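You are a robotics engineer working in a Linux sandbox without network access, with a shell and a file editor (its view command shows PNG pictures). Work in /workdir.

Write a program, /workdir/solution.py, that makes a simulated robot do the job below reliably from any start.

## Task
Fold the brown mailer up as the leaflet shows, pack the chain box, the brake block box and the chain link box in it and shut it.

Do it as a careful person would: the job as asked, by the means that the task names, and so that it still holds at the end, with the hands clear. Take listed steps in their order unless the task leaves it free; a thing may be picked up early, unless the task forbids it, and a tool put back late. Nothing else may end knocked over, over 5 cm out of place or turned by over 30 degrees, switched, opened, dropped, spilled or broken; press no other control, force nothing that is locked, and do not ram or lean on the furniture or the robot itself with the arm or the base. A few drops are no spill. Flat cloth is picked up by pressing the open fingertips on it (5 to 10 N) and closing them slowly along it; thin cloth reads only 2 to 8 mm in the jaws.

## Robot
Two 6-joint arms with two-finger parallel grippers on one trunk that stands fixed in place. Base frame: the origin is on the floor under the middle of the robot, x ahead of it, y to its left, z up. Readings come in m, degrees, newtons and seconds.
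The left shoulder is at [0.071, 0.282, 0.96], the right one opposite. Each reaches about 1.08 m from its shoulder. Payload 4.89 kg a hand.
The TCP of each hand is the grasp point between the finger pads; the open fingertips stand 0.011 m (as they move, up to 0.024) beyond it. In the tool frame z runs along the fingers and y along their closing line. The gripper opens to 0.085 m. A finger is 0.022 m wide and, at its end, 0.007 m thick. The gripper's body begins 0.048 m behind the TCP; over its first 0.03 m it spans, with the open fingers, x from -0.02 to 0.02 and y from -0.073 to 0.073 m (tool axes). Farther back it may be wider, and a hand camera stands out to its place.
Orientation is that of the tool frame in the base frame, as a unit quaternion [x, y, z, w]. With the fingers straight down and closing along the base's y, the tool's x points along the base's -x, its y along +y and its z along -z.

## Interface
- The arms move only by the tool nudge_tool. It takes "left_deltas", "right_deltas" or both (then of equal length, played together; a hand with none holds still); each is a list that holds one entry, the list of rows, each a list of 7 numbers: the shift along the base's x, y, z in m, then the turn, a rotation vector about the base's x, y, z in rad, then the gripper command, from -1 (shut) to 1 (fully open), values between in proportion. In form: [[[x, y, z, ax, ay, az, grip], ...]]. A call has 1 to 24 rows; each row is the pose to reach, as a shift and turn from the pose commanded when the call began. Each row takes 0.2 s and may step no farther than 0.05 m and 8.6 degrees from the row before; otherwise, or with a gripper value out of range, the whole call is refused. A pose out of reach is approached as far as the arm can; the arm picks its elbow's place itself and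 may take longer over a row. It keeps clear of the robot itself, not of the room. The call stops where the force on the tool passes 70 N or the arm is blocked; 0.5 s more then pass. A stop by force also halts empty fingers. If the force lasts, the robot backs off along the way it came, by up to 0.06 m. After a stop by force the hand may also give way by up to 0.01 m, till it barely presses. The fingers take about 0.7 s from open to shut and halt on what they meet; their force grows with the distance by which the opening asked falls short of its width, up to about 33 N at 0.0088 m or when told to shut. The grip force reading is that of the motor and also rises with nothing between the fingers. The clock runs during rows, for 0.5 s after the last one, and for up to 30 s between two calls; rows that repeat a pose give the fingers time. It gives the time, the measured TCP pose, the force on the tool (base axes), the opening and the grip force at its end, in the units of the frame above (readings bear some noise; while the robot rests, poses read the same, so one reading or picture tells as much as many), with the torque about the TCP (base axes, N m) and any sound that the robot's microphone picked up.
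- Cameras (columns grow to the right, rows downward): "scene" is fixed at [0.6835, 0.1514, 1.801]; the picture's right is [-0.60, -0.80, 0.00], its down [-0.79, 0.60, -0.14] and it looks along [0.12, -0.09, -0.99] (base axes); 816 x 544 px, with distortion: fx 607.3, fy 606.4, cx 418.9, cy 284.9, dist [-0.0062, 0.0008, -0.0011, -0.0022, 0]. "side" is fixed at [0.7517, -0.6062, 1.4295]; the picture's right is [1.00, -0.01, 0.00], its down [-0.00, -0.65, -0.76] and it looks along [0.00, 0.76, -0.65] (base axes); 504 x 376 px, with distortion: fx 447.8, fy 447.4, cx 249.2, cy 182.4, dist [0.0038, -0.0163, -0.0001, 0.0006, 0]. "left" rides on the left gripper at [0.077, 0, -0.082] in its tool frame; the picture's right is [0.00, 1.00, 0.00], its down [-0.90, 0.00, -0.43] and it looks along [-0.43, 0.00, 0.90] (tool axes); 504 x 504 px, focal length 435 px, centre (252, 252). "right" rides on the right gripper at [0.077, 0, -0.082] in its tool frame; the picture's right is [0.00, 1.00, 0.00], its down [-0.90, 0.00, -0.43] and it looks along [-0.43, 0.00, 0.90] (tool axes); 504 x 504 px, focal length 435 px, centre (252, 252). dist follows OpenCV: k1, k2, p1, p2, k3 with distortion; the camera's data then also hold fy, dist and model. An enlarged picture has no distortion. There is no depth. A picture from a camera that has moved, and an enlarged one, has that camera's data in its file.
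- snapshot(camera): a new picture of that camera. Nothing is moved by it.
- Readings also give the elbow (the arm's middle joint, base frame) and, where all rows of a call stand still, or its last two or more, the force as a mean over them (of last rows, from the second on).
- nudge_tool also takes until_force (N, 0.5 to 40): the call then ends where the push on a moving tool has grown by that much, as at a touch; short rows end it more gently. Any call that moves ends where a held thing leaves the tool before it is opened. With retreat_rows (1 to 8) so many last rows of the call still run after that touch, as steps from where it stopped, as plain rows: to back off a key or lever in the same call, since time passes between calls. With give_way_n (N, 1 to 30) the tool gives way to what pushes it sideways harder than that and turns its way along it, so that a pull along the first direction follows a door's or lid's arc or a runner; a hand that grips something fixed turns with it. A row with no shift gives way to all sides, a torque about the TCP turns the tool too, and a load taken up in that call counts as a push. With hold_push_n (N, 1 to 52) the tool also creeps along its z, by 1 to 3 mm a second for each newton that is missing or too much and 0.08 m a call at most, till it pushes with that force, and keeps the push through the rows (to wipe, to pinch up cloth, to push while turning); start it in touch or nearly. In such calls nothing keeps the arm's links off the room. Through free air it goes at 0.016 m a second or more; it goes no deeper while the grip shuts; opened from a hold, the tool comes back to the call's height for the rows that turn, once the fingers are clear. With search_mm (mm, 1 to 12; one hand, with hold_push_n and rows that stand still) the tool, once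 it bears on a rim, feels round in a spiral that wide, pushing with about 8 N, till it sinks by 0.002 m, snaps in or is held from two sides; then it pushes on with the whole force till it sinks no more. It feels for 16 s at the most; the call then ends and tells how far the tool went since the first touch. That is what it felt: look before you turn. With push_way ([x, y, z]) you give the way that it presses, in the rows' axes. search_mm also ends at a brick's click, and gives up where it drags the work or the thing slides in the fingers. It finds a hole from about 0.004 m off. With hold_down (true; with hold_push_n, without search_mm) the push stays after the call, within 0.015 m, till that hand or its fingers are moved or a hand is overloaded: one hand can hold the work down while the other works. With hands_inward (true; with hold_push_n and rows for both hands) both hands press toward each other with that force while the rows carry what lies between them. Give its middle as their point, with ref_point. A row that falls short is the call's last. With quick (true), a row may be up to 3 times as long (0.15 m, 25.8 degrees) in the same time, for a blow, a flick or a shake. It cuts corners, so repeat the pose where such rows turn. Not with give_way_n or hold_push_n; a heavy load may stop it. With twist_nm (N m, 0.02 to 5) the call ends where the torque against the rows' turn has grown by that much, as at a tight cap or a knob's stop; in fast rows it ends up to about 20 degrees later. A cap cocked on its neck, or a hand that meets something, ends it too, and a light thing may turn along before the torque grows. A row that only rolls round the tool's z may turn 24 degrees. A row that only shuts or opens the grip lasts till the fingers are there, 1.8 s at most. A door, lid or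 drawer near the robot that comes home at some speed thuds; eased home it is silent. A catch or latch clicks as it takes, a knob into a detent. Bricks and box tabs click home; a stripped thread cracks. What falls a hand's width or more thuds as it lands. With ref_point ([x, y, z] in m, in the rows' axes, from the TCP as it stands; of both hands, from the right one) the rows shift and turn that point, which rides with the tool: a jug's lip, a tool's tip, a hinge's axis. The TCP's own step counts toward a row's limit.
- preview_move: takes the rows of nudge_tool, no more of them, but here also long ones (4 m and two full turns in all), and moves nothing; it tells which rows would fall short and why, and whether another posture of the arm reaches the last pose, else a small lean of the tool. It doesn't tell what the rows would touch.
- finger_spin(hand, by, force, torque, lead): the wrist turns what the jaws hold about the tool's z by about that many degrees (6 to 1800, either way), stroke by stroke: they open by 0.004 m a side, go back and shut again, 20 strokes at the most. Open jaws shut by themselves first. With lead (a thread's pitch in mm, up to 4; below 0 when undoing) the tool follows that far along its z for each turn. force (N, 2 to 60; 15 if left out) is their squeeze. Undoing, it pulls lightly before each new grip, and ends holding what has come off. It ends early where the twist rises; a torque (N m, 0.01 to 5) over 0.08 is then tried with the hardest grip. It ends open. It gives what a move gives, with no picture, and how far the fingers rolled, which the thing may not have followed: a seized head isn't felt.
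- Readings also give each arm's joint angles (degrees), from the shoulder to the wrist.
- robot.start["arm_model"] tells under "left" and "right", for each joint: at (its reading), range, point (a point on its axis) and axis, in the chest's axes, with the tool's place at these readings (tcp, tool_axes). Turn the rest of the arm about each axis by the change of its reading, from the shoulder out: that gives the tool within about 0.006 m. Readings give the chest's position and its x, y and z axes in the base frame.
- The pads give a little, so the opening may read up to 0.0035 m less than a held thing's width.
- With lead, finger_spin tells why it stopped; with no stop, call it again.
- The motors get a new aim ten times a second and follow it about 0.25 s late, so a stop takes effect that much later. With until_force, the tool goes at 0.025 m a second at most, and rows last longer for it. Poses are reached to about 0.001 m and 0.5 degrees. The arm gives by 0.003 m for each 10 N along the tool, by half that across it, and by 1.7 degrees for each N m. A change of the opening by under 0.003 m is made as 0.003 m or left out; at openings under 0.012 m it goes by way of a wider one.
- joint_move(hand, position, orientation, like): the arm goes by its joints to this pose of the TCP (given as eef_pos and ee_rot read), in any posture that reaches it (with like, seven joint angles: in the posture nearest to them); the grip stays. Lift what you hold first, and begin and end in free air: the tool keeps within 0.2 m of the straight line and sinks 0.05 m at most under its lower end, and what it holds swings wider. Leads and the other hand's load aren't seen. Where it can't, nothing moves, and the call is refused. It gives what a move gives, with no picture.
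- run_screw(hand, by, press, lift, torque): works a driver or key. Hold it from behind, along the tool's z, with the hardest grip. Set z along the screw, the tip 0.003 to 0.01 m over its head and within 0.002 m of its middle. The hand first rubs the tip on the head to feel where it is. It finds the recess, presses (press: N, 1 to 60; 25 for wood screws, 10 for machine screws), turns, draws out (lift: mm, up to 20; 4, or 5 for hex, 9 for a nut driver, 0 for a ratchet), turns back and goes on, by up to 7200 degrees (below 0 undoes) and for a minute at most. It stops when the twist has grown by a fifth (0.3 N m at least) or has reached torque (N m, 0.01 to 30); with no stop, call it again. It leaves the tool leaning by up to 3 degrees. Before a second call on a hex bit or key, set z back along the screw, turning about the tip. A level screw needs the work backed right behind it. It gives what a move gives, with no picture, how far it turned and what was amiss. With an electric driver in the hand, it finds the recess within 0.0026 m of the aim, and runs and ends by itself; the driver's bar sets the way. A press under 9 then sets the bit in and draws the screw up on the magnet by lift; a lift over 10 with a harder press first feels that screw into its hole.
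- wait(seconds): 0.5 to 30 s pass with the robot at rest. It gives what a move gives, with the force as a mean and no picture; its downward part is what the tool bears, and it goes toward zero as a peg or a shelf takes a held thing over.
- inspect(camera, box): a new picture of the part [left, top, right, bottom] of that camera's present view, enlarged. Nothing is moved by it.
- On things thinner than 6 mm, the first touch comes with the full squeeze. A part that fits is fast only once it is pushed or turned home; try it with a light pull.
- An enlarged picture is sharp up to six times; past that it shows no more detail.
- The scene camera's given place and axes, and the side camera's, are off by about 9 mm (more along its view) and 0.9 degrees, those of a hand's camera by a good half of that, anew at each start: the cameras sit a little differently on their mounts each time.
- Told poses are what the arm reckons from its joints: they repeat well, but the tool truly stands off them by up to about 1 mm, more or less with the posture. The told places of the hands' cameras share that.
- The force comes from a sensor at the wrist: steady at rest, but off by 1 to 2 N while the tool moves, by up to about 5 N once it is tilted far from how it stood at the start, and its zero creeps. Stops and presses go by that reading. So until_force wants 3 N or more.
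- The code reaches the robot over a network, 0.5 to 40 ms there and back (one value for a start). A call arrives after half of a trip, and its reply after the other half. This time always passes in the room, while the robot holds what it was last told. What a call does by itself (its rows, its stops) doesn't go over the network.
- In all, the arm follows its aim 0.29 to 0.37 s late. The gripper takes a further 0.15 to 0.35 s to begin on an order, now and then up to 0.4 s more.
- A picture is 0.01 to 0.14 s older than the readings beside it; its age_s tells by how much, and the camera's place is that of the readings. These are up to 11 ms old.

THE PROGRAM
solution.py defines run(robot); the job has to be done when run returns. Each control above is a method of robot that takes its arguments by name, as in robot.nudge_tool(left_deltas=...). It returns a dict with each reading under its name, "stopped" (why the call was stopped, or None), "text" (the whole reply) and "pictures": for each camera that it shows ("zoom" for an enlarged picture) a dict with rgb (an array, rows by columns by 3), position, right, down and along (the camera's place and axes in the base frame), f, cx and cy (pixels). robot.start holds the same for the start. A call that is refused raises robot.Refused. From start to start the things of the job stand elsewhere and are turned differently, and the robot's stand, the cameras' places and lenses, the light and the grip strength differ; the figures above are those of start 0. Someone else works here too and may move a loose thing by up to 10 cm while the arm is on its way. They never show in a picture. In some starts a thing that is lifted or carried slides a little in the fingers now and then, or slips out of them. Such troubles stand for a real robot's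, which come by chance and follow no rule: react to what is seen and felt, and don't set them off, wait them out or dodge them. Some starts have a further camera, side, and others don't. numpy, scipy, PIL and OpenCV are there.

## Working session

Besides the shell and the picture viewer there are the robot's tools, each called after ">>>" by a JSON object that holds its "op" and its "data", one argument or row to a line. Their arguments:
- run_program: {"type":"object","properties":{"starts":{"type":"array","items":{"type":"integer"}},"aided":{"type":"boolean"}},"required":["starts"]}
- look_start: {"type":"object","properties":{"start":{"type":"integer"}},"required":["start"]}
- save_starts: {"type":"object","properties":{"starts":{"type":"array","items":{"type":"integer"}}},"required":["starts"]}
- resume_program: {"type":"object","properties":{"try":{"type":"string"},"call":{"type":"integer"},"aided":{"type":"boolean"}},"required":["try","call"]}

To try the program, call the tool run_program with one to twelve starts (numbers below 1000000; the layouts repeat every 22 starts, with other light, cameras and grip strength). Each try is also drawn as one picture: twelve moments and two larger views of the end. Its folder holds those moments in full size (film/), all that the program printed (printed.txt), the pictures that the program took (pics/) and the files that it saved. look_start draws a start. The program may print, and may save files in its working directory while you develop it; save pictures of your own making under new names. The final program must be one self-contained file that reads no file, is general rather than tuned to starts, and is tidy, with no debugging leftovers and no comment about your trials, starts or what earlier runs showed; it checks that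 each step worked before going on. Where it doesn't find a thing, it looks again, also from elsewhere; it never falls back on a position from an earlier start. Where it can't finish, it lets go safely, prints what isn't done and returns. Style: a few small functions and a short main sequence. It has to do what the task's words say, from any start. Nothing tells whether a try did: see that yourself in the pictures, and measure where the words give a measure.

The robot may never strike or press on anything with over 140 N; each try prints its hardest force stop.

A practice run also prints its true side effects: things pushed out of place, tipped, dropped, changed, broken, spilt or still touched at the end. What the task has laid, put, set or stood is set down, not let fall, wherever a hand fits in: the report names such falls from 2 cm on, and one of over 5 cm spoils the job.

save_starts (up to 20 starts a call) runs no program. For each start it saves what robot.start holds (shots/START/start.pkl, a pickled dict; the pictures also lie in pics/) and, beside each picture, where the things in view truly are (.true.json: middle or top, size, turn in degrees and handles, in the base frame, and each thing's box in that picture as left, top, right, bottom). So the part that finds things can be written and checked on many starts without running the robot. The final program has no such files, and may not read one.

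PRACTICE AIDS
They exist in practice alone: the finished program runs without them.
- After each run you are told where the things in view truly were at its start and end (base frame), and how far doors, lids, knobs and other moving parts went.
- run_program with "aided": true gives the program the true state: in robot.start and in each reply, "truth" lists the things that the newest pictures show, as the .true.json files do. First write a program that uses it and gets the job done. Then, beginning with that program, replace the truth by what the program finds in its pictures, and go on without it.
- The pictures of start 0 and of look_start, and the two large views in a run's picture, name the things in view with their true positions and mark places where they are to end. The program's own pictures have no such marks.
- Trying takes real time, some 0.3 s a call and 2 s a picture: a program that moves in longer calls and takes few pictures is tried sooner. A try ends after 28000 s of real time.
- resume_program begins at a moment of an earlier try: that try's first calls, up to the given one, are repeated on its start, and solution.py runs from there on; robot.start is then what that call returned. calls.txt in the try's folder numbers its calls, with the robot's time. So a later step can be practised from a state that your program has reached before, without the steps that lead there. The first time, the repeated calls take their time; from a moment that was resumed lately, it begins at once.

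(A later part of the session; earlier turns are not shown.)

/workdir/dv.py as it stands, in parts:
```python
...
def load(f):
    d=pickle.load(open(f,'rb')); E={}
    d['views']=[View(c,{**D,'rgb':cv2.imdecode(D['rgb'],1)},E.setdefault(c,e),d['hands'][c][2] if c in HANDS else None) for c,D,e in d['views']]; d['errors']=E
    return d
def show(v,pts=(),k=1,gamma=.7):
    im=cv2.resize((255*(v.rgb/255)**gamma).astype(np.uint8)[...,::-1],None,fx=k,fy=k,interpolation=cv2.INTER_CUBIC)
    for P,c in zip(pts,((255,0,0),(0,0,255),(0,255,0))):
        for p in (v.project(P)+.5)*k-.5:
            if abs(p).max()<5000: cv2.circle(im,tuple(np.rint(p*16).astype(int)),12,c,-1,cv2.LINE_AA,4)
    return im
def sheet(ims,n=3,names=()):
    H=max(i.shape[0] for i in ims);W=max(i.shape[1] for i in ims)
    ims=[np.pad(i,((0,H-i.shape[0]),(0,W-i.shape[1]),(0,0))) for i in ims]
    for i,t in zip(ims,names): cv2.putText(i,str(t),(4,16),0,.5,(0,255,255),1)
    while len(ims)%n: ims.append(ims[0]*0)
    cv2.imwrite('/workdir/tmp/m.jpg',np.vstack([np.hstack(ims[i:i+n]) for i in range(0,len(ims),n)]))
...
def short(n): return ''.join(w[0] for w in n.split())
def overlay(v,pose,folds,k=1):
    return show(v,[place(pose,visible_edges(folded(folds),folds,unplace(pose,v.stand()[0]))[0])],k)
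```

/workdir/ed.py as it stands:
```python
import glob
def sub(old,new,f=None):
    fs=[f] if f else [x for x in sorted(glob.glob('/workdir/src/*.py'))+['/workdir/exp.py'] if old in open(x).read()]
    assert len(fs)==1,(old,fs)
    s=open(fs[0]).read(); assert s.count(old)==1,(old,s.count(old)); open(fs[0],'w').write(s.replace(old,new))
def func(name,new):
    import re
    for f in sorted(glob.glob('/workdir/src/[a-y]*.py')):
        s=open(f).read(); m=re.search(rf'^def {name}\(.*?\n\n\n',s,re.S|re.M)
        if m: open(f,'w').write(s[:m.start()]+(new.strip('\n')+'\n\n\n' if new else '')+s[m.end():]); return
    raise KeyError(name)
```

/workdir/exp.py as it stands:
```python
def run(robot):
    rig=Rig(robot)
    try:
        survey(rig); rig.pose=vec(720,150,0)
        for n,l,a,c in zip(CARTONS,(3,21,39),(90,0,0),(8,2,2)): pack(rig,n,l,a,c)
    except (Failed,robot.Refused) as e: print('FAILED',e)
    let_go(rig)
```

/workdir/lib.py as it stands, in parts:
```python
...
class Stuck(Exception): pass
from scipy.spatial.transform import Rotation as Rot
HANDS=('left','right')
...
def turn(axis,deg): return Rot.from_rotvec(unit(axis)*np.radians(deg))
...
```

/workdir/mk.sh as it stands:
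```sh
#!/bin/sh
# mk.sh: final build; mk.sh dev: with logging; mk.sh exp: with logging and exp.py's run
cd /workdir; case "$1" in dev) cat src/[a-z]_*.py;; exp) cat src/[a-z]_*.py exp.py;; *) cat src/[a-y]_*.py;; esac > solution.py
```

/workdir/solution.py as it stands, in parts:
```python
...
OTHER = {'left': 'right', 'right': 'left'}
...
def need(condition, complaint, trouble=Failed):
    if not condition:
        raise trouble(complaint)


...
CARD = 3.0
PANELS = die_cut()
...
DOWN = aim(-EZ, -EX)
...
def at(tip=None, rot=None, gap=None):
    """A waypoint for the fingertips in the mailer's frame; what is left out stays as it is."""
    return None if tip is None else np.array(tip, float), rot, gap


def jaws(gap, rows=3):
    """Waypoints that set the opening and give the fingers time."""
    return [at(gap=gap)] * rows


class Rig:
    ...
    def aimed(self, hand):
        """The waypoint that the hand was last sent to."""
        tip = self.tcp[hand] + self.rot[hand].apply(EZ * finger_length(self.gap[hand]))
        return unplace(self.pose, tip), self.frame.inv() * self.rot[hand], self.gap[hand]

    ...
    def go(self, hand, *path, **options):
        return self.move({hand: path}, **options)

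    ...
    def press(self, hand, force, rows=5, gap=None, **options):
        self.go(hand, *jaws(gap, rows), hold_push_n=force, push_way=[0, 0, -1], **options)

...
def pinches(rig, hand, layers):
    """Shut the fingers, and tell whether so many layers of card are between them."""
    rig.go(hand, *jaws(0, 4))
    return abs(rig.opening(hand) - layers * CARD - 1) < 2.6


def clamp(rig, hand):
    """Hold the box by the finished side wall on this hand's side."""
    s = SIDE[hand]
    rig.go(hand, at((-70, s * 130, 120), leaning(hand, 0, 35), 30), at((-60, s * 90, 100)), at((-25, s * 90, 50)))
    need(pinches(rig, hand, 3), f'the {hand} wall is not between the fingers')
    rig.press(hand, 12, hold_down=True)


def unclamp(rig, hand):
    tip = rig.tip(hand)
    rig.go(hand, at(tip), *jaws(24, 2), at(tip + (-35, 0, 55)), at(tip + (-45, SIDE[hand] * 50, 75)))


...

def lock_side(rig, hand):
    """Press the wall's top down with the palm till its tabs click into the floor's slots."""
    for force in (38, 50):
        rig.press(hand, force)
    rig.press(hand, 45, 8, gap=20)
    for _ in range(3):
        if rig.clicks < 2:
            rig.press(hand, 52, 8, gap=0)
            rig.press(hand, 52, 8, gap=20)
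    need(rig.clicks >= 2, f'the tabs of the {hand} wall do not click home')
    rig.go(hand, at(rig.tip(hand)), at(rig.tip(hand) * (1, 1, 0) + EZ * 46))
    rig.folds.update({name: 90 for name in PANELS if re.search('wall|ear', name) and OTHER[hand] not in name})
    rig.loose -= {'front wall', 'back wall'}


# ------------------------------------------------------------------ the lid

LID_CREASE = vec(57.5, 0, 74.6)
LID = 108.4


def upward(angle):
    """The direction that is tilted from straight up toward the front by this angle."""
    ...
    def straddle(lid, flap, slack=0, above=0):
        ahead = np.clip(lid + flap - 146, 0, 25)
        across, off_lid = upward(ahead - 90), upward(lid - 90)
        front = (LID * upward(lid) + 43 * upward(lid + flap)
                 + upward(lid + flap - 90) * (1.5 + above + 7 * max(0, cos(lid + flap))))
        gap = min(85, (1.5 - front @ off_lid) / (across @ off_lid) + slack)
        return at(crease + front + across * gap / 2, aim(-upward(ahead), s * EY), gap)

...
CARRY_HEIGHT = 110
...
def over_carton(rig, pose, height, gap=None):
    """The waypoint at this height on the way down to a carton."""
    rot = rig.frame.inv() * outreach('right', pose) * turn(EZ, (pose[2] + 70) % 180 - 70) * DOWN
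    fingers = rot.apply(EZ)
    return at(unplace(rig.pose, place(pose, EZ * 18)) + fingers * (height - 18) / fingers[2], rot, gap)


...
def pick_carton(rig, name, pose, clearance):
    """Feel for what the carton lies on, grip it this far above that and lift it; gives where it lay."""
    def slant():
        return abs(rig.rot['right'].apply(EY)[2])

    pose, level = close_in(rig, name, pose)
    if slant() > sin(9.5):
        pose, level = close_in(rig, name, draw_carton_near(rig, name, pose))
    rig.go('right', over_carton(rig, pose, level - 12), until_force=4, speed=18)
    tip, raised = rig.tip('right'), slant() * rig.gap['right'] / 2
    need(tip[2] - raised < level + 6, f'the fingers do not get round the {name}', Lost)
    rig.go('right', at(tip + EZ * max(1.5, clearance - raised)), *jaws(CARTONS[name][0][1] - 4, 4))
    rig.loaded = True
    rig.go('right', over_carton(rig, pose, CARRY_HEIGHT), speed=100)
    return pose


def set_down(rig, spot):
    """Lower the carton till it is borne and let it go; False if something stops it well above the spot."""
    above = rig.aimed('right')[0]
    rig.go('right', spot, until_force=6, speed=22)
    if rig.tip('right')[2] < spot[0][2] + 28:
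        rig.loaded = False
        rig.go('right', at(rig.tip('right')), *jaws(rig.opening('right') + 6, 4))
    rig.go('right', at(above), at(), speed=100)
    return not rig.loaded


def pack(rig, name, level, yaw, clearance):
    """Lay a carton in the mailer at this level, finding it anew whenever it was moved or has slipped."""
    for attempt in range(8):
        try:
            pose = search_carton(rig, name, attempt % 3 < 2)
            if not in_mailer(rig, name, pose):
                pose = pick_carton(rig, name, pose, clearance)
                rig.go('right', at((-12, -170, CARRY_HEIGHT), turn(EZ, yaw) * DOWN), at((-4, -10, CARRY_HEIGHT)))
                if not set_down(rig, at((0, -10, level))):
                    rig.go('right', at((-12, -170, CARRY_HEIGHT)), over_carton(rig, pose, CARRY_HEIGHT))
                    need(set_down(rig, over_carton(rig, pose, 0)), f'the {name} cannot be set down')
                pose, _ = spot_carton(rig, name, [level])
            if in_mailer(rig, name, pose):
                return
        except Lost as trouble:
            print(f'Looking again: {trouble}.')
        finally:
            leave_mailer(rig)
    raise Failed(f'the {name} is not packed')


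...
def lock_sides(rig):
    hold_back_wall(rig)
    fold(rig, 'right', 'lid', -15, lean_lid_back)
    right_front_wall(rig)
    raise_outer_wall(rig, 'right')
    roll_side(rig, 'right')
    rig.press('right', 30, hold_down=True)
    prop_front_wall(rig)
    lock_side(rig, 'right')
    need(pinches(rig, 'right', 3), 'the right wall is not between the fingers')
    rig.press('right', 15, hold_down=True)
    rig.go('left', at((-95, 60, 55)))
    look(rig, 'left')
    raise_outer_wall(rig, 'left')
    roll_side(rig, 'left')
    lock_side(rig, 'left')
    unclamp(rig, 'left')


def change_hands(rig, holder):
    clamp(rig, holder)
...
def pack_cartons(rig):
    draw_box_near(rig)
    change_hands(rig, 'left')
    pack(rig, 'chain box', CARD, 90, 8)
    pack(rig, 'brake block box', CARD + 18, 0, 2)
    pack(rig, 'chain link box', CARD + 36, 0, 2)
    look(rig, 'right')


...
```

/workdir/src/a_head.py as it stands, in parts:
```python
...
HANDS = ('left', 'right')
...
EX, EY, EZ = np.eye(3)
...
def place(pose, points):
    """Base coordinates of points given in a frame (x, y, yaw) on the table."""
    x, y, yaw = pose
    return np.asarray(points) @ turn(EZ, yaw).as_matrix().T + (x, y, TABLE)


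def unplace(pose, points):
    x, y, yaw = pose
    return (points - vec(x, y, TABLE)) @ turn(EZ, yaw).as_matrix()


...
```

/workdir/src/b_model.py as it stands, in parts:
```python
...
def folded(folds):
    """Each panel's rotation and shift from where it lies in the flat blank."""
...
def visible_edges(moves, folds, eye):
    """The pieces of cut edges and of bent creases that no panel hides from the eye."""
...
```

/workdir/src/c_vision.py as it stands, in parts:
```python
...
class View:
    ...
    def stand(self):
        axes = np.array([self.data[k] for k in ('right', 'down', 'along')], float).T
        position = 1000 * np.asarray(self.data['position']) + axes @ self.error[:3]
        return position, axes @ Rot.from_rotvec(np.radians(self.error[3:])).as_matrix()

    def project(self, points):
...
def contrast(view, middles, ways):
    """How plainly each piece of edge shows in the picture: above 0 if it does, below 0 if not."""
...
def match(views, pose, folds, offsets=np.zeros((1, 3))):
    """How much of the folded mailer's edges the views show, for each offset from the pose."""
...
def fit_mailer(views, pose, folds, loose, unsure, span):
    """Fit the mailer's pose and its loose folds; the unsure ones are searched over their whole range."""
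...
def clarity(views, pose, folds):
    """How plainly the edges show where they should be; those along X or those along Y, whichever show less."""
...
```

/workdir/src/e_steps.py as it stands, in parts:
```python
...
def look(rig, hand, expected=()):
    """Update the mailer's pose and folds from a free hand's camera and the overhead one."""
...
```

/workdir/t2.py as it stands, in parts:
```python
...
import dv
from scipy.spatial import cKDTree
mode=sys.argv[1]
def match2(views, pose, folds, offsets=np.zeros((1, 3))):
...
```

```bash
cd /workdir && cat > t1.py <<'E'
from dv import *
d=load('runs/069_start11/v_283_look.pkl'); ims=[]
p,fo=d['fit']
def crop(v,im,k):
    c=(v.project(place(p,(70,60,120)))*k).astype(int); return im[max(0,c[1]-200):c[1]+200,max(0,c[0]-200):c[0]+200]
for v in d['views']:
    k=2 if v.camera!='scene' else 1.3
    ims+=[crop(v,overlay(v,p,fo,k),k),crop(v,show(v,k=k),k)]
    print(v.rgb.shape,np.array([match([v],p,{**fo,'left wing':a})[0] for a in range(60,110,3)]))
sheet(ims,4)
E
python3 t1.py; grep -h "fit 0" runs/069*/log.txt | awk 'NF>2' | cut -c12- | tr ' ' '\n' | grep '[a-z]' | sed 's/\([a-z]*\)\(.*\)/\1 \2/' | awk '{a[$1]=a[$1]" "$2} END{for(k in a)print k,a[k]}'; grep -h "fit 0" runs/069*/log.txt | awk '{print $2}' | sort | head -5
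```

```text
(504, 504, 3) [159.1 160.3 159.6 163.5 175.7 176.6 170.  166.6 164.2 165.4 169.5 175.3 175.  168.3 166.9 166.7 167.6]
(542, 816, 3) [93.8 94.6 95.4 97.1 99.2 96.6 94.2 94.1 93.5 92.2 92.5 98.3 97.1 94.4 94.6 92.9 91.5]
fw  -10 -8 -8 -8 -8
riw  -5 -5 -5 -5 -5 -5 -6 -7 -7 -7 -7 -4 -5 -5 -5 -5 -4 -4 -4 -4 -4 -4 -4 -5 -5
rbe  -13 -13 -13 -13 -13 -13
l  -4 -4 +4 -4 -5 +5 -4 -4 +4 +4
rfe  +4 +4 +4 +4 +4 +4 +4
lw  -21 -28 -30 -24
lwt  -4 -4 -4 -4 -4 -4 -4 -4 -4
tf  +7 -6 -5 +4 +4 -6 +8
liw  +4 +4 +4 +4 +4 +4 +4 +4
lbe  +4 +4 +4
rwt  +4 +4 +5 +6 +6 +6 +6 +6 +6 +8 +8 +4 +4 +4 +5 +5 +4 +5 +5 +4 +4 +5 +5
0.27
0.27
0.27
0.28
0.28
```

View /workdir/tmp/m.jpg

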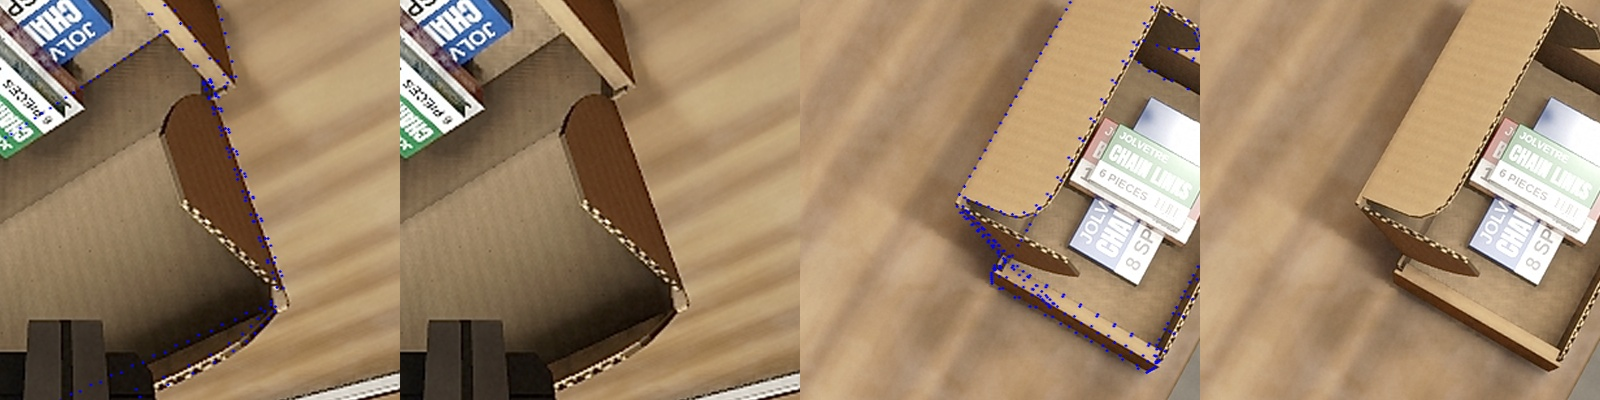

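```bash
cd /workdir && cat > e1.py <<'E'
from ed import *
func('match','''
def shares(view, middles, ways):
    """Weights by which pieces that fall on the same line in the picture count as one."""
    pixels = view.project(middles + np.linspace(-4.8, 4.8, 5)[:, None, None] * ways)
    size = view.data['f'] / np.linalg.norm(middles.mean(0) - view.stand()[0])
    tree = cKDTree(pixels.reshape(-1, 2) / size)
    near = cKDTree(pixels[2] / size).sparse_distance_matrix(tree, 3.6, output_type='ndarray')
    return 1.67 / np.maximum(1.67, np.bincount(near['i'], 1 - near['v'] / 3.6))


def match(views, pose, folds, offsets=np.zeros((1, 3))):
    """How much of the folded mailer's edges the views show, for each offset from the pose."""
    moves, total = folded(folds), 0
    for view in views:
        middles, ways = visible_edges(moves, folds, unplace(pose, view.stand()[0]))
        middles, ways = place(pose, middles), turn(EZ, pose[2]).apply(ways)
        weights = shares(view, middles, ways) * (1.5 if view.camera in HANDS else .9)
        total += contrast(view, middles + offsets[:, None], ways) @ weights
    return total
''')
sub("from scipy.spatial.transform","from scipy.spatial import cKDTree\nfrom scipy.spatial.transform")
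E
cp -r src tmp/src_069; python3 e1.py; python3 t1.py; cat > ev.py <<'E'
"re-fit all saved looks; prints errors"
from dv import *
import collections
from multiprocessing import Pool
cv2.setNumThreads(1)
def one(a):
    f,unsure=a; d=load(f); prior=d['folds']
    free={'lid','tuck flap'}|(set() if prior.get('right wall top',0)>60 else {'front wall','back wall'})
    loose=[n for n in prior if n in unsure or n in free]
    t=time.time(); p,fo=fit_mailer(d['views'],d['pose'],prior,loose,unsure,25); t=time.time()-t
    tf=d['true_folds']
    return f,t,clarity(d['views'],p,fo),p-d['true_pose'],d['fit'][0]-d['true_pose'],{n:(fo[n]-tf[n],d['fit'][1][n]-tf[n]) for n in loose if n in tf}
jobs=[]
EXP={'back wall':(55,90),'front wall':(80,),'lid':(-15,-16,90),'tuck flap':(61,),'ear':(90,),'inner wall':(89,),'wing':(94,)}
for r in sorted(glob.glob(sys.argv[1])):
    old={}
    for f in sorted(glob.glob(r+'/v_*look.pkl')):
        d=pickle.load(open(f,'rb')); ch=[n for n,v in d['folds'].items() if old.get(n)!=v]
        if len(ch)>1: ch=[n for n in ch if n=='lid']
        jobs.append((f,ch)); old=d['fit'][1]
with Pool(2) as P: res=P.map(one,jobs)
E=collections.defaultdict(list)
for f,t,c,dp,dp0,e in res:
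    for n,v in e.items(): E[n].append(v)
    bad={short(n):(round(v[0]),round(v[1])) for n,v in e.items() if max(map(abs,v))>5.5}
    if bad or abs(dp).max()>2.5 or c<.26: print(f[5:-9],f'{c:.2f}',dp,bad)
print('time',np.mean([r[1] for r in res]),'pose rms',np.sqrt(np.mean([r[3]**2 for r in res],0))*10,np.sqrt(np.mean([r[4]**2 for r in res],0))*10)
print({short(n):np.sqrt(np.mean(np.square(v),0)) for n,v in E.items()})
E
OMP_NUM_THREADS=1 timeout 570 python3 ev.py 'runs/069_start[1235]*'
```

```text
(504, 504, 3) [122.6 122.2 122.5 124.7 129.2 132.  129.9 129.4 128.1 129.5 134.4 142.3 143.7 135.8 134.  132.9 133.2]
(542, 816, 3) [76.8 76.5 75.9 76.2 76.9 77.  76.9 78.  78.6 77.7 77.5 84.5 82.9 79.8 78.7 77.2 76.3]
069_start1/v_143 0.29 [-1.2 -0.8  0.3] {'fw': (-1, -10)}
069_start1/v_297 0.49 [-2.6  1.3  0.4] {}
069_start11/v_143 0.33 [ 0.3  0.  -0.6] {'fw': (-2, -8)}
069_start11/v_283 0.47 [-0.1  0.5  0.1] {'lw': (0, -21)}
069_start11/v_290 0.49 [-0.1  0.5  0.4] {'lw': (0, -28)}
069_start11/v_297 0.49 [-0.1  0.5  0.3] {'lw': (0, -30)}
069_start2/v_143 0.29 [ 0.4 -0.4  0.3] {'fw': (0, -8)}
069_start20/v_104 0.37 [0.1 0.1 0.1] {'rbe': (1, -13)}
069_start20/v_143 0.29 [ 0.3 -0.6  0.8] {'fw': (0, -8)}
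069_start5/v_143 0.30 [ 0.7 -0.3  0.1] {'fw': (-1, -8)}
069_start5/v_284 0.46 [ 1.2 -0.7  0.2] {'lw': (0, -24)}
069_start5/v_304 0.52 [ 0.5 -0.7  0.7] {'tf': (0, 8)}
time 1.5868213208305915 pose rms [8.1 6.1 3.4] [8.  6.3 3.4]
{'bw': array([0.8, 0.8]), 'fw': array([0.9, 2.3]), 'lfe': array([0.8, 0.8]), 'lbe': array([0.4, 0.4]), 'liw': array([1.1, 0.7]), 'rfe': array([1.9, 1.9]), 'rbe': array([1. , 5.3]), 'riw': array([2.4, 1.4]), 'l': array([1.6, 1.7]), 'rw': array([0.5, 0.7]), 'tf': array([2.2, 2.7]), 'lw': array([ 0.9, 17.2])}
```

```bash
cd /workdir && cat > fin.py <<'E'
from dv import *
for r in sorted(glob.glob('runs/'+sys.argv[1]+'*')):
    d=pickle.load(open(sorted(glob.glob(r+'/v_*look.pkl'))[-1],'rb')); L=open(r+'/log.txt').read()
    drops=[(m[0],m[1]) for m in re.findall(r'set_down:3 R\(-?\d+,-?\d+,(\d+)\).*?(?:b=\(-?\d+,-?\d+,(\d+)\)|\n)',L)]
    F=max((np.linalg.norm(eval(m)),m) for m in re.findall(r'F(\([-\d,]*\))',L))
    print(r[5:],{short(k):round(v) for k,v in d['true_folds'].items() if abs(v-90)>2.6 or k=='lid'},drops,F[1],len(re.findall('lock_side:[78]',L)),open(r+'/printed.txt').read().strip()[-60:])
E
python3 fin.py 069; ./G 069_start3 143 222
```

```text
069_start0 {'lw': 94, 'l': 91, 'rwt': 82, 'riw': 97, 'rw': 94} [('28', '29'), ('23', '30'), ('40', '48')] (-8,-10,49) 0 The mailer is folded, packed and shut.
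069_start1 {'lw': 94, 'l': 90, 'rw': 94} [('29', '27'), ('23', '30'), ('40', '47')] (-12,0,48) 0 The mailer is folded, packed and shut.
069_start11 {'lw': 102, 'l': -17, 'tf': 62, 'rw': 94} [('27', '31'), ('21', '30'), ('40', '47')] (-7,-6,50) 0  left wing does not stay folded. Not done: shutting the lid.
069_start2 {'lw': 95, 'l': 90, 'rwt': 85, 'riw': 95, 'rw': 95} [('27', '22'), ('23', '30'), ('41', '48')] (-15,3,49) 0 The mailer is folded, packed and shut.
069_start20 {'liw': 87, 'lw': 94, 'l': 90, 'rw': 94} [('28', '28'), ('22', '30'), ('45', '12')] (-8,-8,50) 0 The mailer is folded, packed and shut.
069_start3 {'riw': 94, 'rwt': 85, 'lw': 95, 'l': 91, 'rw': 94} [('27', '28'), ('22', '30'), ('40', '48')] (-6,-7,50) 0 The mailer is folded, packed and shut.
069_start4 {'riw': 95, 'lw': 94, 'l': 91, 'rwt': 85, 'rw': 95} [('29', '24'), ('22', '30'), ('41', '48')] (-12,5,50) 0 The mailer is folded, packed and shut.
069_start5 {'lw': 100, 'l': 91, 'rw': 96} [('24', '26'), ('22', '12'), ('40', '47')] (-10,1,49) 0 The mailer is folded, packed and shut.
  fit 0.28
144 roll_side:9 R(-13,-140,56) o69.9 M=-2,0,0 riw=104 row=30 rwt=2
145 roll_side:10 R(-12,-76,79) o58.4 riw=90 row=87 rw=-2 rwt=1
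146 roll_side:11 R(-8,-71,50) o49.6 riw=121 row=90 rwt=4
147 roll_side:13 R(-9,-77,46) o34.9 bw=91 rbe=92 riw=132 rwt=7 >> stopped in row 3 (right hand): the held thing left the tool
148 roll_side:13 R(-9,-77,46) o34.9
149 roll_side:13 R(-8,-83,47) F(0,5,0) o23.5 lbe=88 rbe=91 riw=134 rwt=17
150 roll_side:13 R(-8,-87,47) F(2,6,0) o16.4 riw=128 rwt=36
151 roll_side:13 R(-8,-89,46) F(1,6,0) o12.8 rbe=90 riw=126 rwt=46
152 roll_side:13 R(-8,-90,46) F(2,3,0) o9.7 riw=123 rwt=56
153 roll_side:15 R(0,-88,16) F(0,3,2) o14.7 riw=124 rwt=50
154 roll_side:16 R(0,-90,13) o9.2 riw=123 rwt=57
155 lock_sides:6 R(0,-90,13) F(-8,-8,29) o9.2 riw=121 rwt=59
156 prop_front_wall:3 L(-71,61,54) F(-6,3,1) o14.1 M=3,1,-1 riw=119 rwt=61
157 lock_side:3 R(2,-89,12) F(-3,-4,38) o9.2 riw=118 rwt=62
158 lock_side:3 R(3,-88,11) F(-6,-7,50) o9.2 M=4,1,-1 fw=83 riw=116 rwt=64
159 lock_side:4 R(1,-86,8) F(-7,-1,44) o19.9 M=4,2,-1 bw=88 fw=84 rfe=91 riw=90 rwt=89 >> heard: click, click
160 lock_side:10 R(-4,-90,41) o19.9 M=1,-1,-1 fw=88 low=0 rfe=90 rw=-1
161 pinches:2 R(-5,-91,41) o9.7 M=0,0,-1 riw=92
162 lock_sides:10 R(-4,-90,41) F(-2,-2,15) o9.7
163 lock_sides:11 L(-99,60,54) o14.1 l=-15
164 look:5 L(-90,114,323) M=-1,0,-1
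  fit 0.40
167 raise_outer_wall:9 L(-14,181,45) o39.7 M=-1,0,0
168 pinches:2 L(-14,181,45) o3.6 M=0,0,0 liw=80 lwt=0
169 raise_outer_wall:11 L(-15,129,105) F(-2,3,0) o4.0 M=0,0,1 liw=61 low=49
170 raise_outer_wall:12 wait  liw=60 low=50
171 raise_outer_wall:14 L(-15,156,86) o3.2 liw=68 low=30
172 raise_outer_wall:15 L(-15,149,135) o30.0 liw=72
  fit 0.30
176 roll_side:9 L(-13,140,56) o69.9 M=0,-1,0 liw=104 lwt=2
177 roll_side:10 L(-11,77,78) o58.4 lbe=89 liw=91 low=86
178 roll_side:11 L(-8,71,50) o50.8 M=0,-1,-1 fw=89 lbe=90 liw=122 low=88 lwt=4
179 roll_side:13 L(-7,78,46) o34.9 lfe=90 liw=135 low=89 lwt=5
180 roll_side:13 L(-8,83,45) F(0,-4,0) o22.9 M=0,0,-1 liw=139 low=90 lwt=14
181 roll_side:13 L(-8,87,45) F(1,-4,0) o16.8 M=-1,1,-1 liw=132 lwt=31
182 roll_side:13 L(-8,89,45) o12.8 liw=128 lwt=43
183 roll_side:13 L(-8,90,45) o10.1 M=-1,0,-1 liw=124 lwt=54
184 roll_side:15 L(0,88,15) F(0,-2,3) o15.5 liw=125 lwt=48
185 roll_side:16 L(1,91,13) F(0,2,2) o9.2 liw=122 lwt=57
186 lock_side:3 L(1,91,13) F(-6,1,36) o9.2 liw=120 lwt=60
187 lock_side:3 L(1,91,12) F(-11,3,48) o9.2 liw=118 lwt=62
188 lock_side:4 L(0,90,8) F(-9,-1,45) o19.9 liw=86 lwt=95 >> heard: click, click
189 lock_side:10 L(-4,90,49) o19.9 M=-1,0,0 lwt=94
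190 unclamp:2 L(-50,140,124) o23.9 bw=89
191 draw_box_near:4 R(-5,-91,38) o9.7 M=-2,-1,0
192 draw_box_near:5 R(-7,-164,39) F(0,2,3) o9.7 M=-5,-74,0
193 draw_box_near:7 R(-6,-90,38) F(-3,1,17) o9.7 M=-3,1,0
  fit 0.36 liw+4 lwt-4
197 clamp:3 L(-25,89,50) F(2,1,2) o30.0 M=-1,1,0
198 pinches:2 L(-25,90,50) F(1,3,1) o9.7 M=-1,0,0
199 clamp:5 L(-25,90,50) F(-1,5,11) o9.7 liw=87
200 unclamp:2 R(-50,-141,110) o24.4 M=0,0,0 rwt=88
  fit 0.45 lwt-4
204 park:2 R(-247,-624,300) M=0,0,-1
  cb@9 1.31 [-1.5  2.5 -1. ]
206 close_in:4 R(68,-431,109) o72.0
  cb@9 1.45 [-1.8 -0.2 -1. ]
  cb@27 0.89 [-16.8  -3.2   1.5]
208 close_in:4 R(67,-434,43) o72.0
  cb@9 1.42 [-3.8 -1.6 -1. ]
  cb@27 0.82 [-23.3 -12.1  -1. ]
210 close_in:6 R(66,-436,39) o72.0
211 pick_carton:8 R(66,-436,8) o72.0 >> touch11
212 pick_carton:11 R(66,-436,16) o51.7
213 pick_carton:13 R(65,-437,111) F(0,1,-3) o51.7 cb=(69,-435,112)t1
214 pack:7 R(-4,-10,110) F(0,0,-3) o51.7 cb=(-4,-7,112)t1
215 set_down:3 R(-1,-10,27) F(1,1,-3) o51.7 cb=(0,-6,28)t1 >> touch22
216 set_down:6 R(-1,-10,29) F(-1,0,4) o58.0 cb=(1,-7,12) bw=87
217 set_down:7 R(-4,-10,111) o58.4 bw=89
  cb@3 1.40 [-0.4 -2.7  0. ]
219 leave_mailer:3 R(-24,-170,110) o58.4
220 park:2 R(-247,-625,301)
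  bbb@9 1.16 [1.5 1.5 0. ]
222 close_in:4 R(39,-350,109) o68.0
```

```bash
cd /workdir && for s in 0 2 4; do echo start $s; ./G 069_start$s 158 | grep 'rwt=' | sed 's/ [a-z]*b=([^)]*)\(t[0-9]*\)\?//g' | cut -c1-130; done; ./G 069_start5 203 245 | grep -v '@27' | cut -c1-120
```

```text
start 0
158 lock_side:4 R(1,-87,8) F(-6,-1,44) o20.1 bw=87 fw=83 riw=95 rwt=85 >> heard: click, click
159 lock_side:10 R(-3,-90,44) o20.1 M=5,-1,-1 fw=87 riw=94 rwt=86
175 roll_side:9 L(-13,139,56) o69.9 M=0,0,-1 liw=104 low=32 lwt=2 rwt=85
179 roll_side:13 L(-8,84,46) F(1,-3,1) o24.0 M=-1,0,-1 lfe=90 liw=141 lwt=10 rwt=86
183 roll_side:15 L(0,88,18) F(0,0,7) o15.6 M=0,1,-1 lwt=47 rwt=85
199 unclamp:2 R(-52,-141,114) o24.3 M=1,0,-1 rwt=84
284 unclamp:2 R(-71,-142,123) o24.3 M=-2,1,0 rwt=82
start 2
158 lock_side:4 R(0,-86,8) F(-8,0,45) o20.2 bw=87 fw=84 riw=91 rwt=89 >> heard: click, click
159 lock_side:10 R(-5,-90,45) o20.2 M=3,-1,-1 fw=87 low=0 rwt=88
199 unclamp:2 R(-53,-141,116) o24.5 M=2,0,0 riw=93 rwt=87
255 crease_wing:8 R(57,-39,118) M=2,2,1 l=-20 rw=172 rwt=86
284 unclamp:2 R(-71,-140,122) o24.5 M=-1,0,0 fw=89 rwt=85
start 4
158 lock_side:4 R(0,-87,8) F(-5,0,45) o20.0 bw=87 fw=84 riw=91 rwt=89 >> heard: click, click
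160 pinches:2 R(-4,-90,43) o9.7 M=3,0,-1 fw=88 riw=92 rwt=88
199 unclamp:2 R(-53,-142,114) o24.3 M=1,0,0 rwt=87
264 unclamp:2 L(-72,141,126) o24.3 M=0,1,1 lwt=92 rwt=86
284 unclamp:2 R(-73,-142,124) o24.3 M=-2,0,-2 riw=95 rwt=85
  fit 0.40 lwt-4
204 park:2 R(-242,-632,300) M=-1,0,0
  cb@9 1.37 [3.5 1.5 2. ]
206 close_in:4 R(96,-208,109) o72.4
  cb@9 1.39 [-1.3 -0.9 -0.5]
208 close_in:4 R(92,-210,44) o72.4
  cb@9 1.41 [-2.5 -1.5 -0.5]
210 close_in:6 R(90,-211,39) o72.4
211 pick_carton:8 R(90,-211,8) o72.4 >> touch11
212 pick_carton:11 R(91,-211,16) o51.7 cb=(93,-211,18)
213 pick_carton:13 R(90,-210,110) F(1,-1,-4) o51.7 cb=(93,-210,112)
214 pack:7 R(-4,-10,111) F(1,-1,-4) o51.7 cb=(-4,-8,113) M=0,1,0 l=-18 rw=112 rwt=91
215 set_down:3 R(0,-10,24) F(1,0,-4) o51.7 cb=(0,-7,26) M=-1,0,0 bw=87 >> touch23
216 set_down:6 R(1,-10,25) o57.2 cb=(1,-8,12) bw=85 fw=87 lwt=93
217 set_down:7 R(-4,-10,109) o58.3 cb=(2,-8,12) bw=89 fw=88 l=-16 rw=73
  cb@3 1.46 [ 0.1 -1.3  1.5]
219 leave_mailer:3 R(-24,-169,109) o58.3 rw=58
220 park:2 R(-243,-631,298) fw=89
  bbb@9 1.17 [ 4.5  3.5 -1. ]
222 close_in:4 R(93,-294,108) o68.4 l=-15
  bbb@9 1.34 [-3.  -0.7  2. ]
224 close_in:4 R(86,-298,42) o68.4
  bbb@9 1.28 [-2.4 -0.5 -0.5]
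226 close_in:6 R(87,-298,38) o68.4
227 pick_carton:8 R(86,-299,8) o68.4 >> touch11
228 pick_carton:11 R(87,-299,10) o48.0 bbb=(89,-299,19)
229 pick_carton:13 R(87,-298,111) o48.0 bbb=(89,-299,120)
230 pack:7 R(-4,-10,110) o48.0 cb=(2,-7,12) bbb=(-1,-10,120)t1 l=-18 rw=150
231 set_down:3 R(1,-9,22) o48.0 cb=(2,-8,12) bbb=(4,-9,31)
232 set_down:6 R(1,-9,21) o54.3 bbb=(4,-9,30)
233 set_down:7 R(-4,-10,110) o54.3 l=-16 rw=81
  bbb@21 1.06 [-1.8 -0.   0.5]
235 leave_mailer:3 R(-24,-170,110) o54.3
236 park:2 R(-242,-631,300)
  clb@9 1.10 [5. 4. 0.]
238 close_in:4 R(78,-378,109) o62.5
  clb@9 1.33 [-2.2 -0.2  0. ]
240 close_in:4 R(70,-382,43) o62.5
  clb@9 1.32 [-3.4 -1.3  0. ]
242 close_in:6 R(70,-382,39) o62.5
243 pick_carton:8 R(69,-383,8) o62.5 >> touch11
244 pick_carton:11 R(70,-383,10) o41.6 clb=(71,-383,18)
245 pick_carton:13 R(68,-382,110) o41.6 clb=(70,-383,118)
```

```bash
cd /workdir && for s in 0 1 2 3 4 5 11 20; do echo start $s $(./G 069_start$s 0 250 | grep ' [lr]w=' | sed 's/^\([0-9]* [a-z_]*\).* \([lr]w=[-0-9]*\).*/\1 \2;/'); done; ./G 069_start5 116 146
```

```text
start 0 36 pin lw=1; 37 pin lw=4; 39 raise_back_wall lw=5; 145 roll_side rw=-2; 155 prop_front_wall rw=-1;
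start 1 37 pin lw=4; 39 raise_back_wall lw=6; 40 raise_back_wall lw=5; 145 roll_side rw=-1; 155 prop_front_wall rw=-2; 190 unclamp rw=-1; 214 pack rw=9;
start 2 36 pin lw=1; 37 pin lw=4; 39 raise_back_wall lw=6; 40 raise_back_wall lw=5; 145 roll_side rw=-1; 155 prop_front_wall rw=-2; 160 pinches rw=-1;
start 3 37 pin lw=3; 39 raise_back_wall lw=6; 40 raise_back_wall lw=5; 145 roll_side rw=-2; 160 lock_side rw=-1;
start 4 37 pin lw=4; 39 raise_back_wall lw=7; 40 raise_back_wall lw=5; 41 raise_back_wall lw=6; 145 roll_side rw=-2; 189 unclamp rw=-1;
start 5 37 pin lw=4; 38 pin lw=3; 39 raise_back_wall lw=7; 40 raise_back_wall lw=5; 41 raise_back_wall lw=6; 145 roll_side rw=-1; 156 prop_front_wall rw=-2; 190 unclamp rw=-1; 214 pack rw=112; 217 set_down rw=73; 219 leave_mailer rw=58; 230 pack rw=150; 233 set_down rw=81; 246 pack rw=82; 249 set_down rw=81;
start 11 37 pin lw=3; 39 raise_back_wall lw=6; 40 raise_back_wall lw=5; 145 roll_side rw=-2; 167 pinches rw=-1;
start 20 37 pin lw=3; 39 raise_back_wall lw=6; 40 raise_back_wall lw=5; 145 roll_side rw=-2; 159 lock_side rw=-1; 218 leave_mailer rw=1;
116 fold_ears:6 L(-2,8,92) M=-1,1,0
  fit 0.43
120 hold_back_wall:7 L(44,90,24) o12.3 M=0,1,0
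121 pinches:2 L(44,90,24) o2.9 M=1,-1,0 lbe=90
122 hold_back_wall:10 L(32,90,10) o2.9 M=2,-2,1 bw=92 lbe=89
123 hold_back_wall:11 L(33,90,10) F(-5,-2,23) o2.9
124 look:5 R(-91,-115,323) M=3,-2,1
  fit 0.41
127 lean_lid_back:5 R(121,30,201) F(-2,-2,-1) M=1,0,0 l=-33 tf=-3
128 lean_lid_back:6 wait 
129 lean_lid_back:7 R(0,-61,240) F(0,-2,-2) l=-16 tf=-2
  fit 0.37 lbe+4
133 right_front_wall:2 R(-71,-65,55) M=-1,-1,0 fw=90
134 right_front_wall:3 R(-109,-66,55) fw=82
135 raise_outer_wall:9 R(-15,-181,46) o40.5 riw=87 rwt=1
136 pinches:2 R(-15,-182,46) F(2,-2,0) o3.5 M=0,-1,0 riw=80 rwt=0
137 raise_outer_wall:11 R(-16,-129,104) o4.0 M=-1,0,0 riw=60 row=50
138 raise_outer_wall:12 wait  M=0,0,-1
139 raise_outer_wall:14 R(-15,-156,86) o3.3 M=0,0,0 riw=68 row=30
140 raise_outer_wall:15 R(-15,-150,135) o29.9 riw=71
  fit 0.30 fw-8
144 roll_side:9 R(-14,-141,56) F(1,-3,-1) o70.8 M=0,1,0 riw=103 rwt=2
145 roll_side:10 R(-12,-77,79) F(2,-4,-1) o58.7 riw=89 row=86 rw=-1 rwt=1
146 roll_side:11 R(-8,-71,51) o50.8 lbe=90 riw=121 row=90 rwt=4
```

```bash
cd /workdir && cat > e1.py <<'E'
from ed import *
func('lock_side','''
def lock_side(rig, hand):
    """Press the wall's top down with the palm till its tabs click into the floor's slots."""
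    for force in (38, 50):
        rig.press(hand, force)
    rig.press(hand, 45, 8, gap=20)
    for _ in range(3):
        if rig.clicks < 2:
            rig.press(hand, 52, 8, gap=0)
            rig.press(hand, 52, 8, gap=20)
    need(rig.clicks >= 2, f'the tabs of the {hand} wall do not click home')
    slide_to_height(rig, hand, 46)
    rig.folds.update({name: 90 for name in PANELS if re.search('wall|ear', name) and OTHER[hand] not in name})
    rig.loose -= {'front wall', 'back wall'}


def seat_side(rig, hand):
    """Press the first wall's top once more: it only lies flat now that the front wall stands square."""
    slide_to_height(rig, hand, 14)
    rig.press(hand, 45, 8)
    slide_to_height(rig, hand, 46)
''')
sub('''def unclamp(rig, hand):''','''def slide_to_height(rig, hand, z):
    """Move the fingers up or down the side wall that they straddle."""
    tip = rig.tip(hand)
    rig.go(hand, at(tip), *jaws(20, 2), at((0, tip[1], z)))


def unclamp(rig, hand):''')
sub('''    need(pinches(rig, hand, 3), f'the {hand} wall is not between the fingers')
    rig.press(hand, 12, hold_down=True)
''','''    grip_wall(rig, hand)
''')
sub('''def clamp(rig, hand):''','''def grip_wall(rig, hand):
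    """Shut the fingers on the side wall that they straddle, and hold the box down by it."""
    need(pinches(rig, hand, 3), f'the {hand} wall is not between the fingers')
    rig.press(hand, 14, hold_down=True)


def clamp(rig, hand):''')
sub('''    need(pinches(rig, 'right', 3), 'the right wall is not between the fingers')
    rig.press('right', 15, hold_down=True)
''','''    grip_wall(rig, 'right')
''')
sub('''    lock_side(rig, 'left')
    unclamp(rig, 'left')
''','''    lock_side(rig, 'left')
    seat_side(rig, 'right')
    grip_wall(rig, 'right')
    unclamp(rig, 'left')
''')
sub('''                rig.go('right', at((-12, -170, CARRY_HEIGHT), turn(EZ, yaw) * DOWN), at((-4, -10, CARRY_HEIGHT)))
                if not set_down(rig, at((0, -10, level))):
                    rig.go('right', at((-12, -170, CARRY_HEIGHT)), over_carton(rig, pose, CARRY_HEIGHT))
''','''                route = carry_route(rig, yaw)
                rig.go('right', *route)
                if not set_down(rig, at((0, -10, level))):
                    rig.go('right', *route[::-1], over_carton(rig, pose, CARRY_HEIGHT))
''')
sub('''def set_down(rig, spot):''','''def carry_route(rig, yaw):
    """Waypoints from where a carton was lifted, round the lid's right wing, to over the mailer."""
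    (x, y, z), rot, _ = rig.aimed('right')
    wide, square = min(y, -245), turn(EZ, yaw) * DOWN
    return [at((x, wide, z), rot), at((-12, (wide - 245) / 2, z), square), at((-12, -170, z)), at((-4, -10, z))]


def set_down(rig, spot):''')
sub("max(1.5, clearance - raised)","max(1.5, clearance - 1.4 * raised)")
sub("pack(rig, 'chain box', CARD, 90, 8)","pack(rig, 'chain box', CARD, 90, 9.5)")
sub("rig.go('right', spot, until_force=6, speed=22)","rig.go('right', spot, until_force=8, speed=22)")
E
python3 e1.py; sh mk.sh dev; python3 -m pyflakes solution.py 2>&1 | head; python3 -c "import solution"
```

```text
python3.13: No module named pyflakes
```

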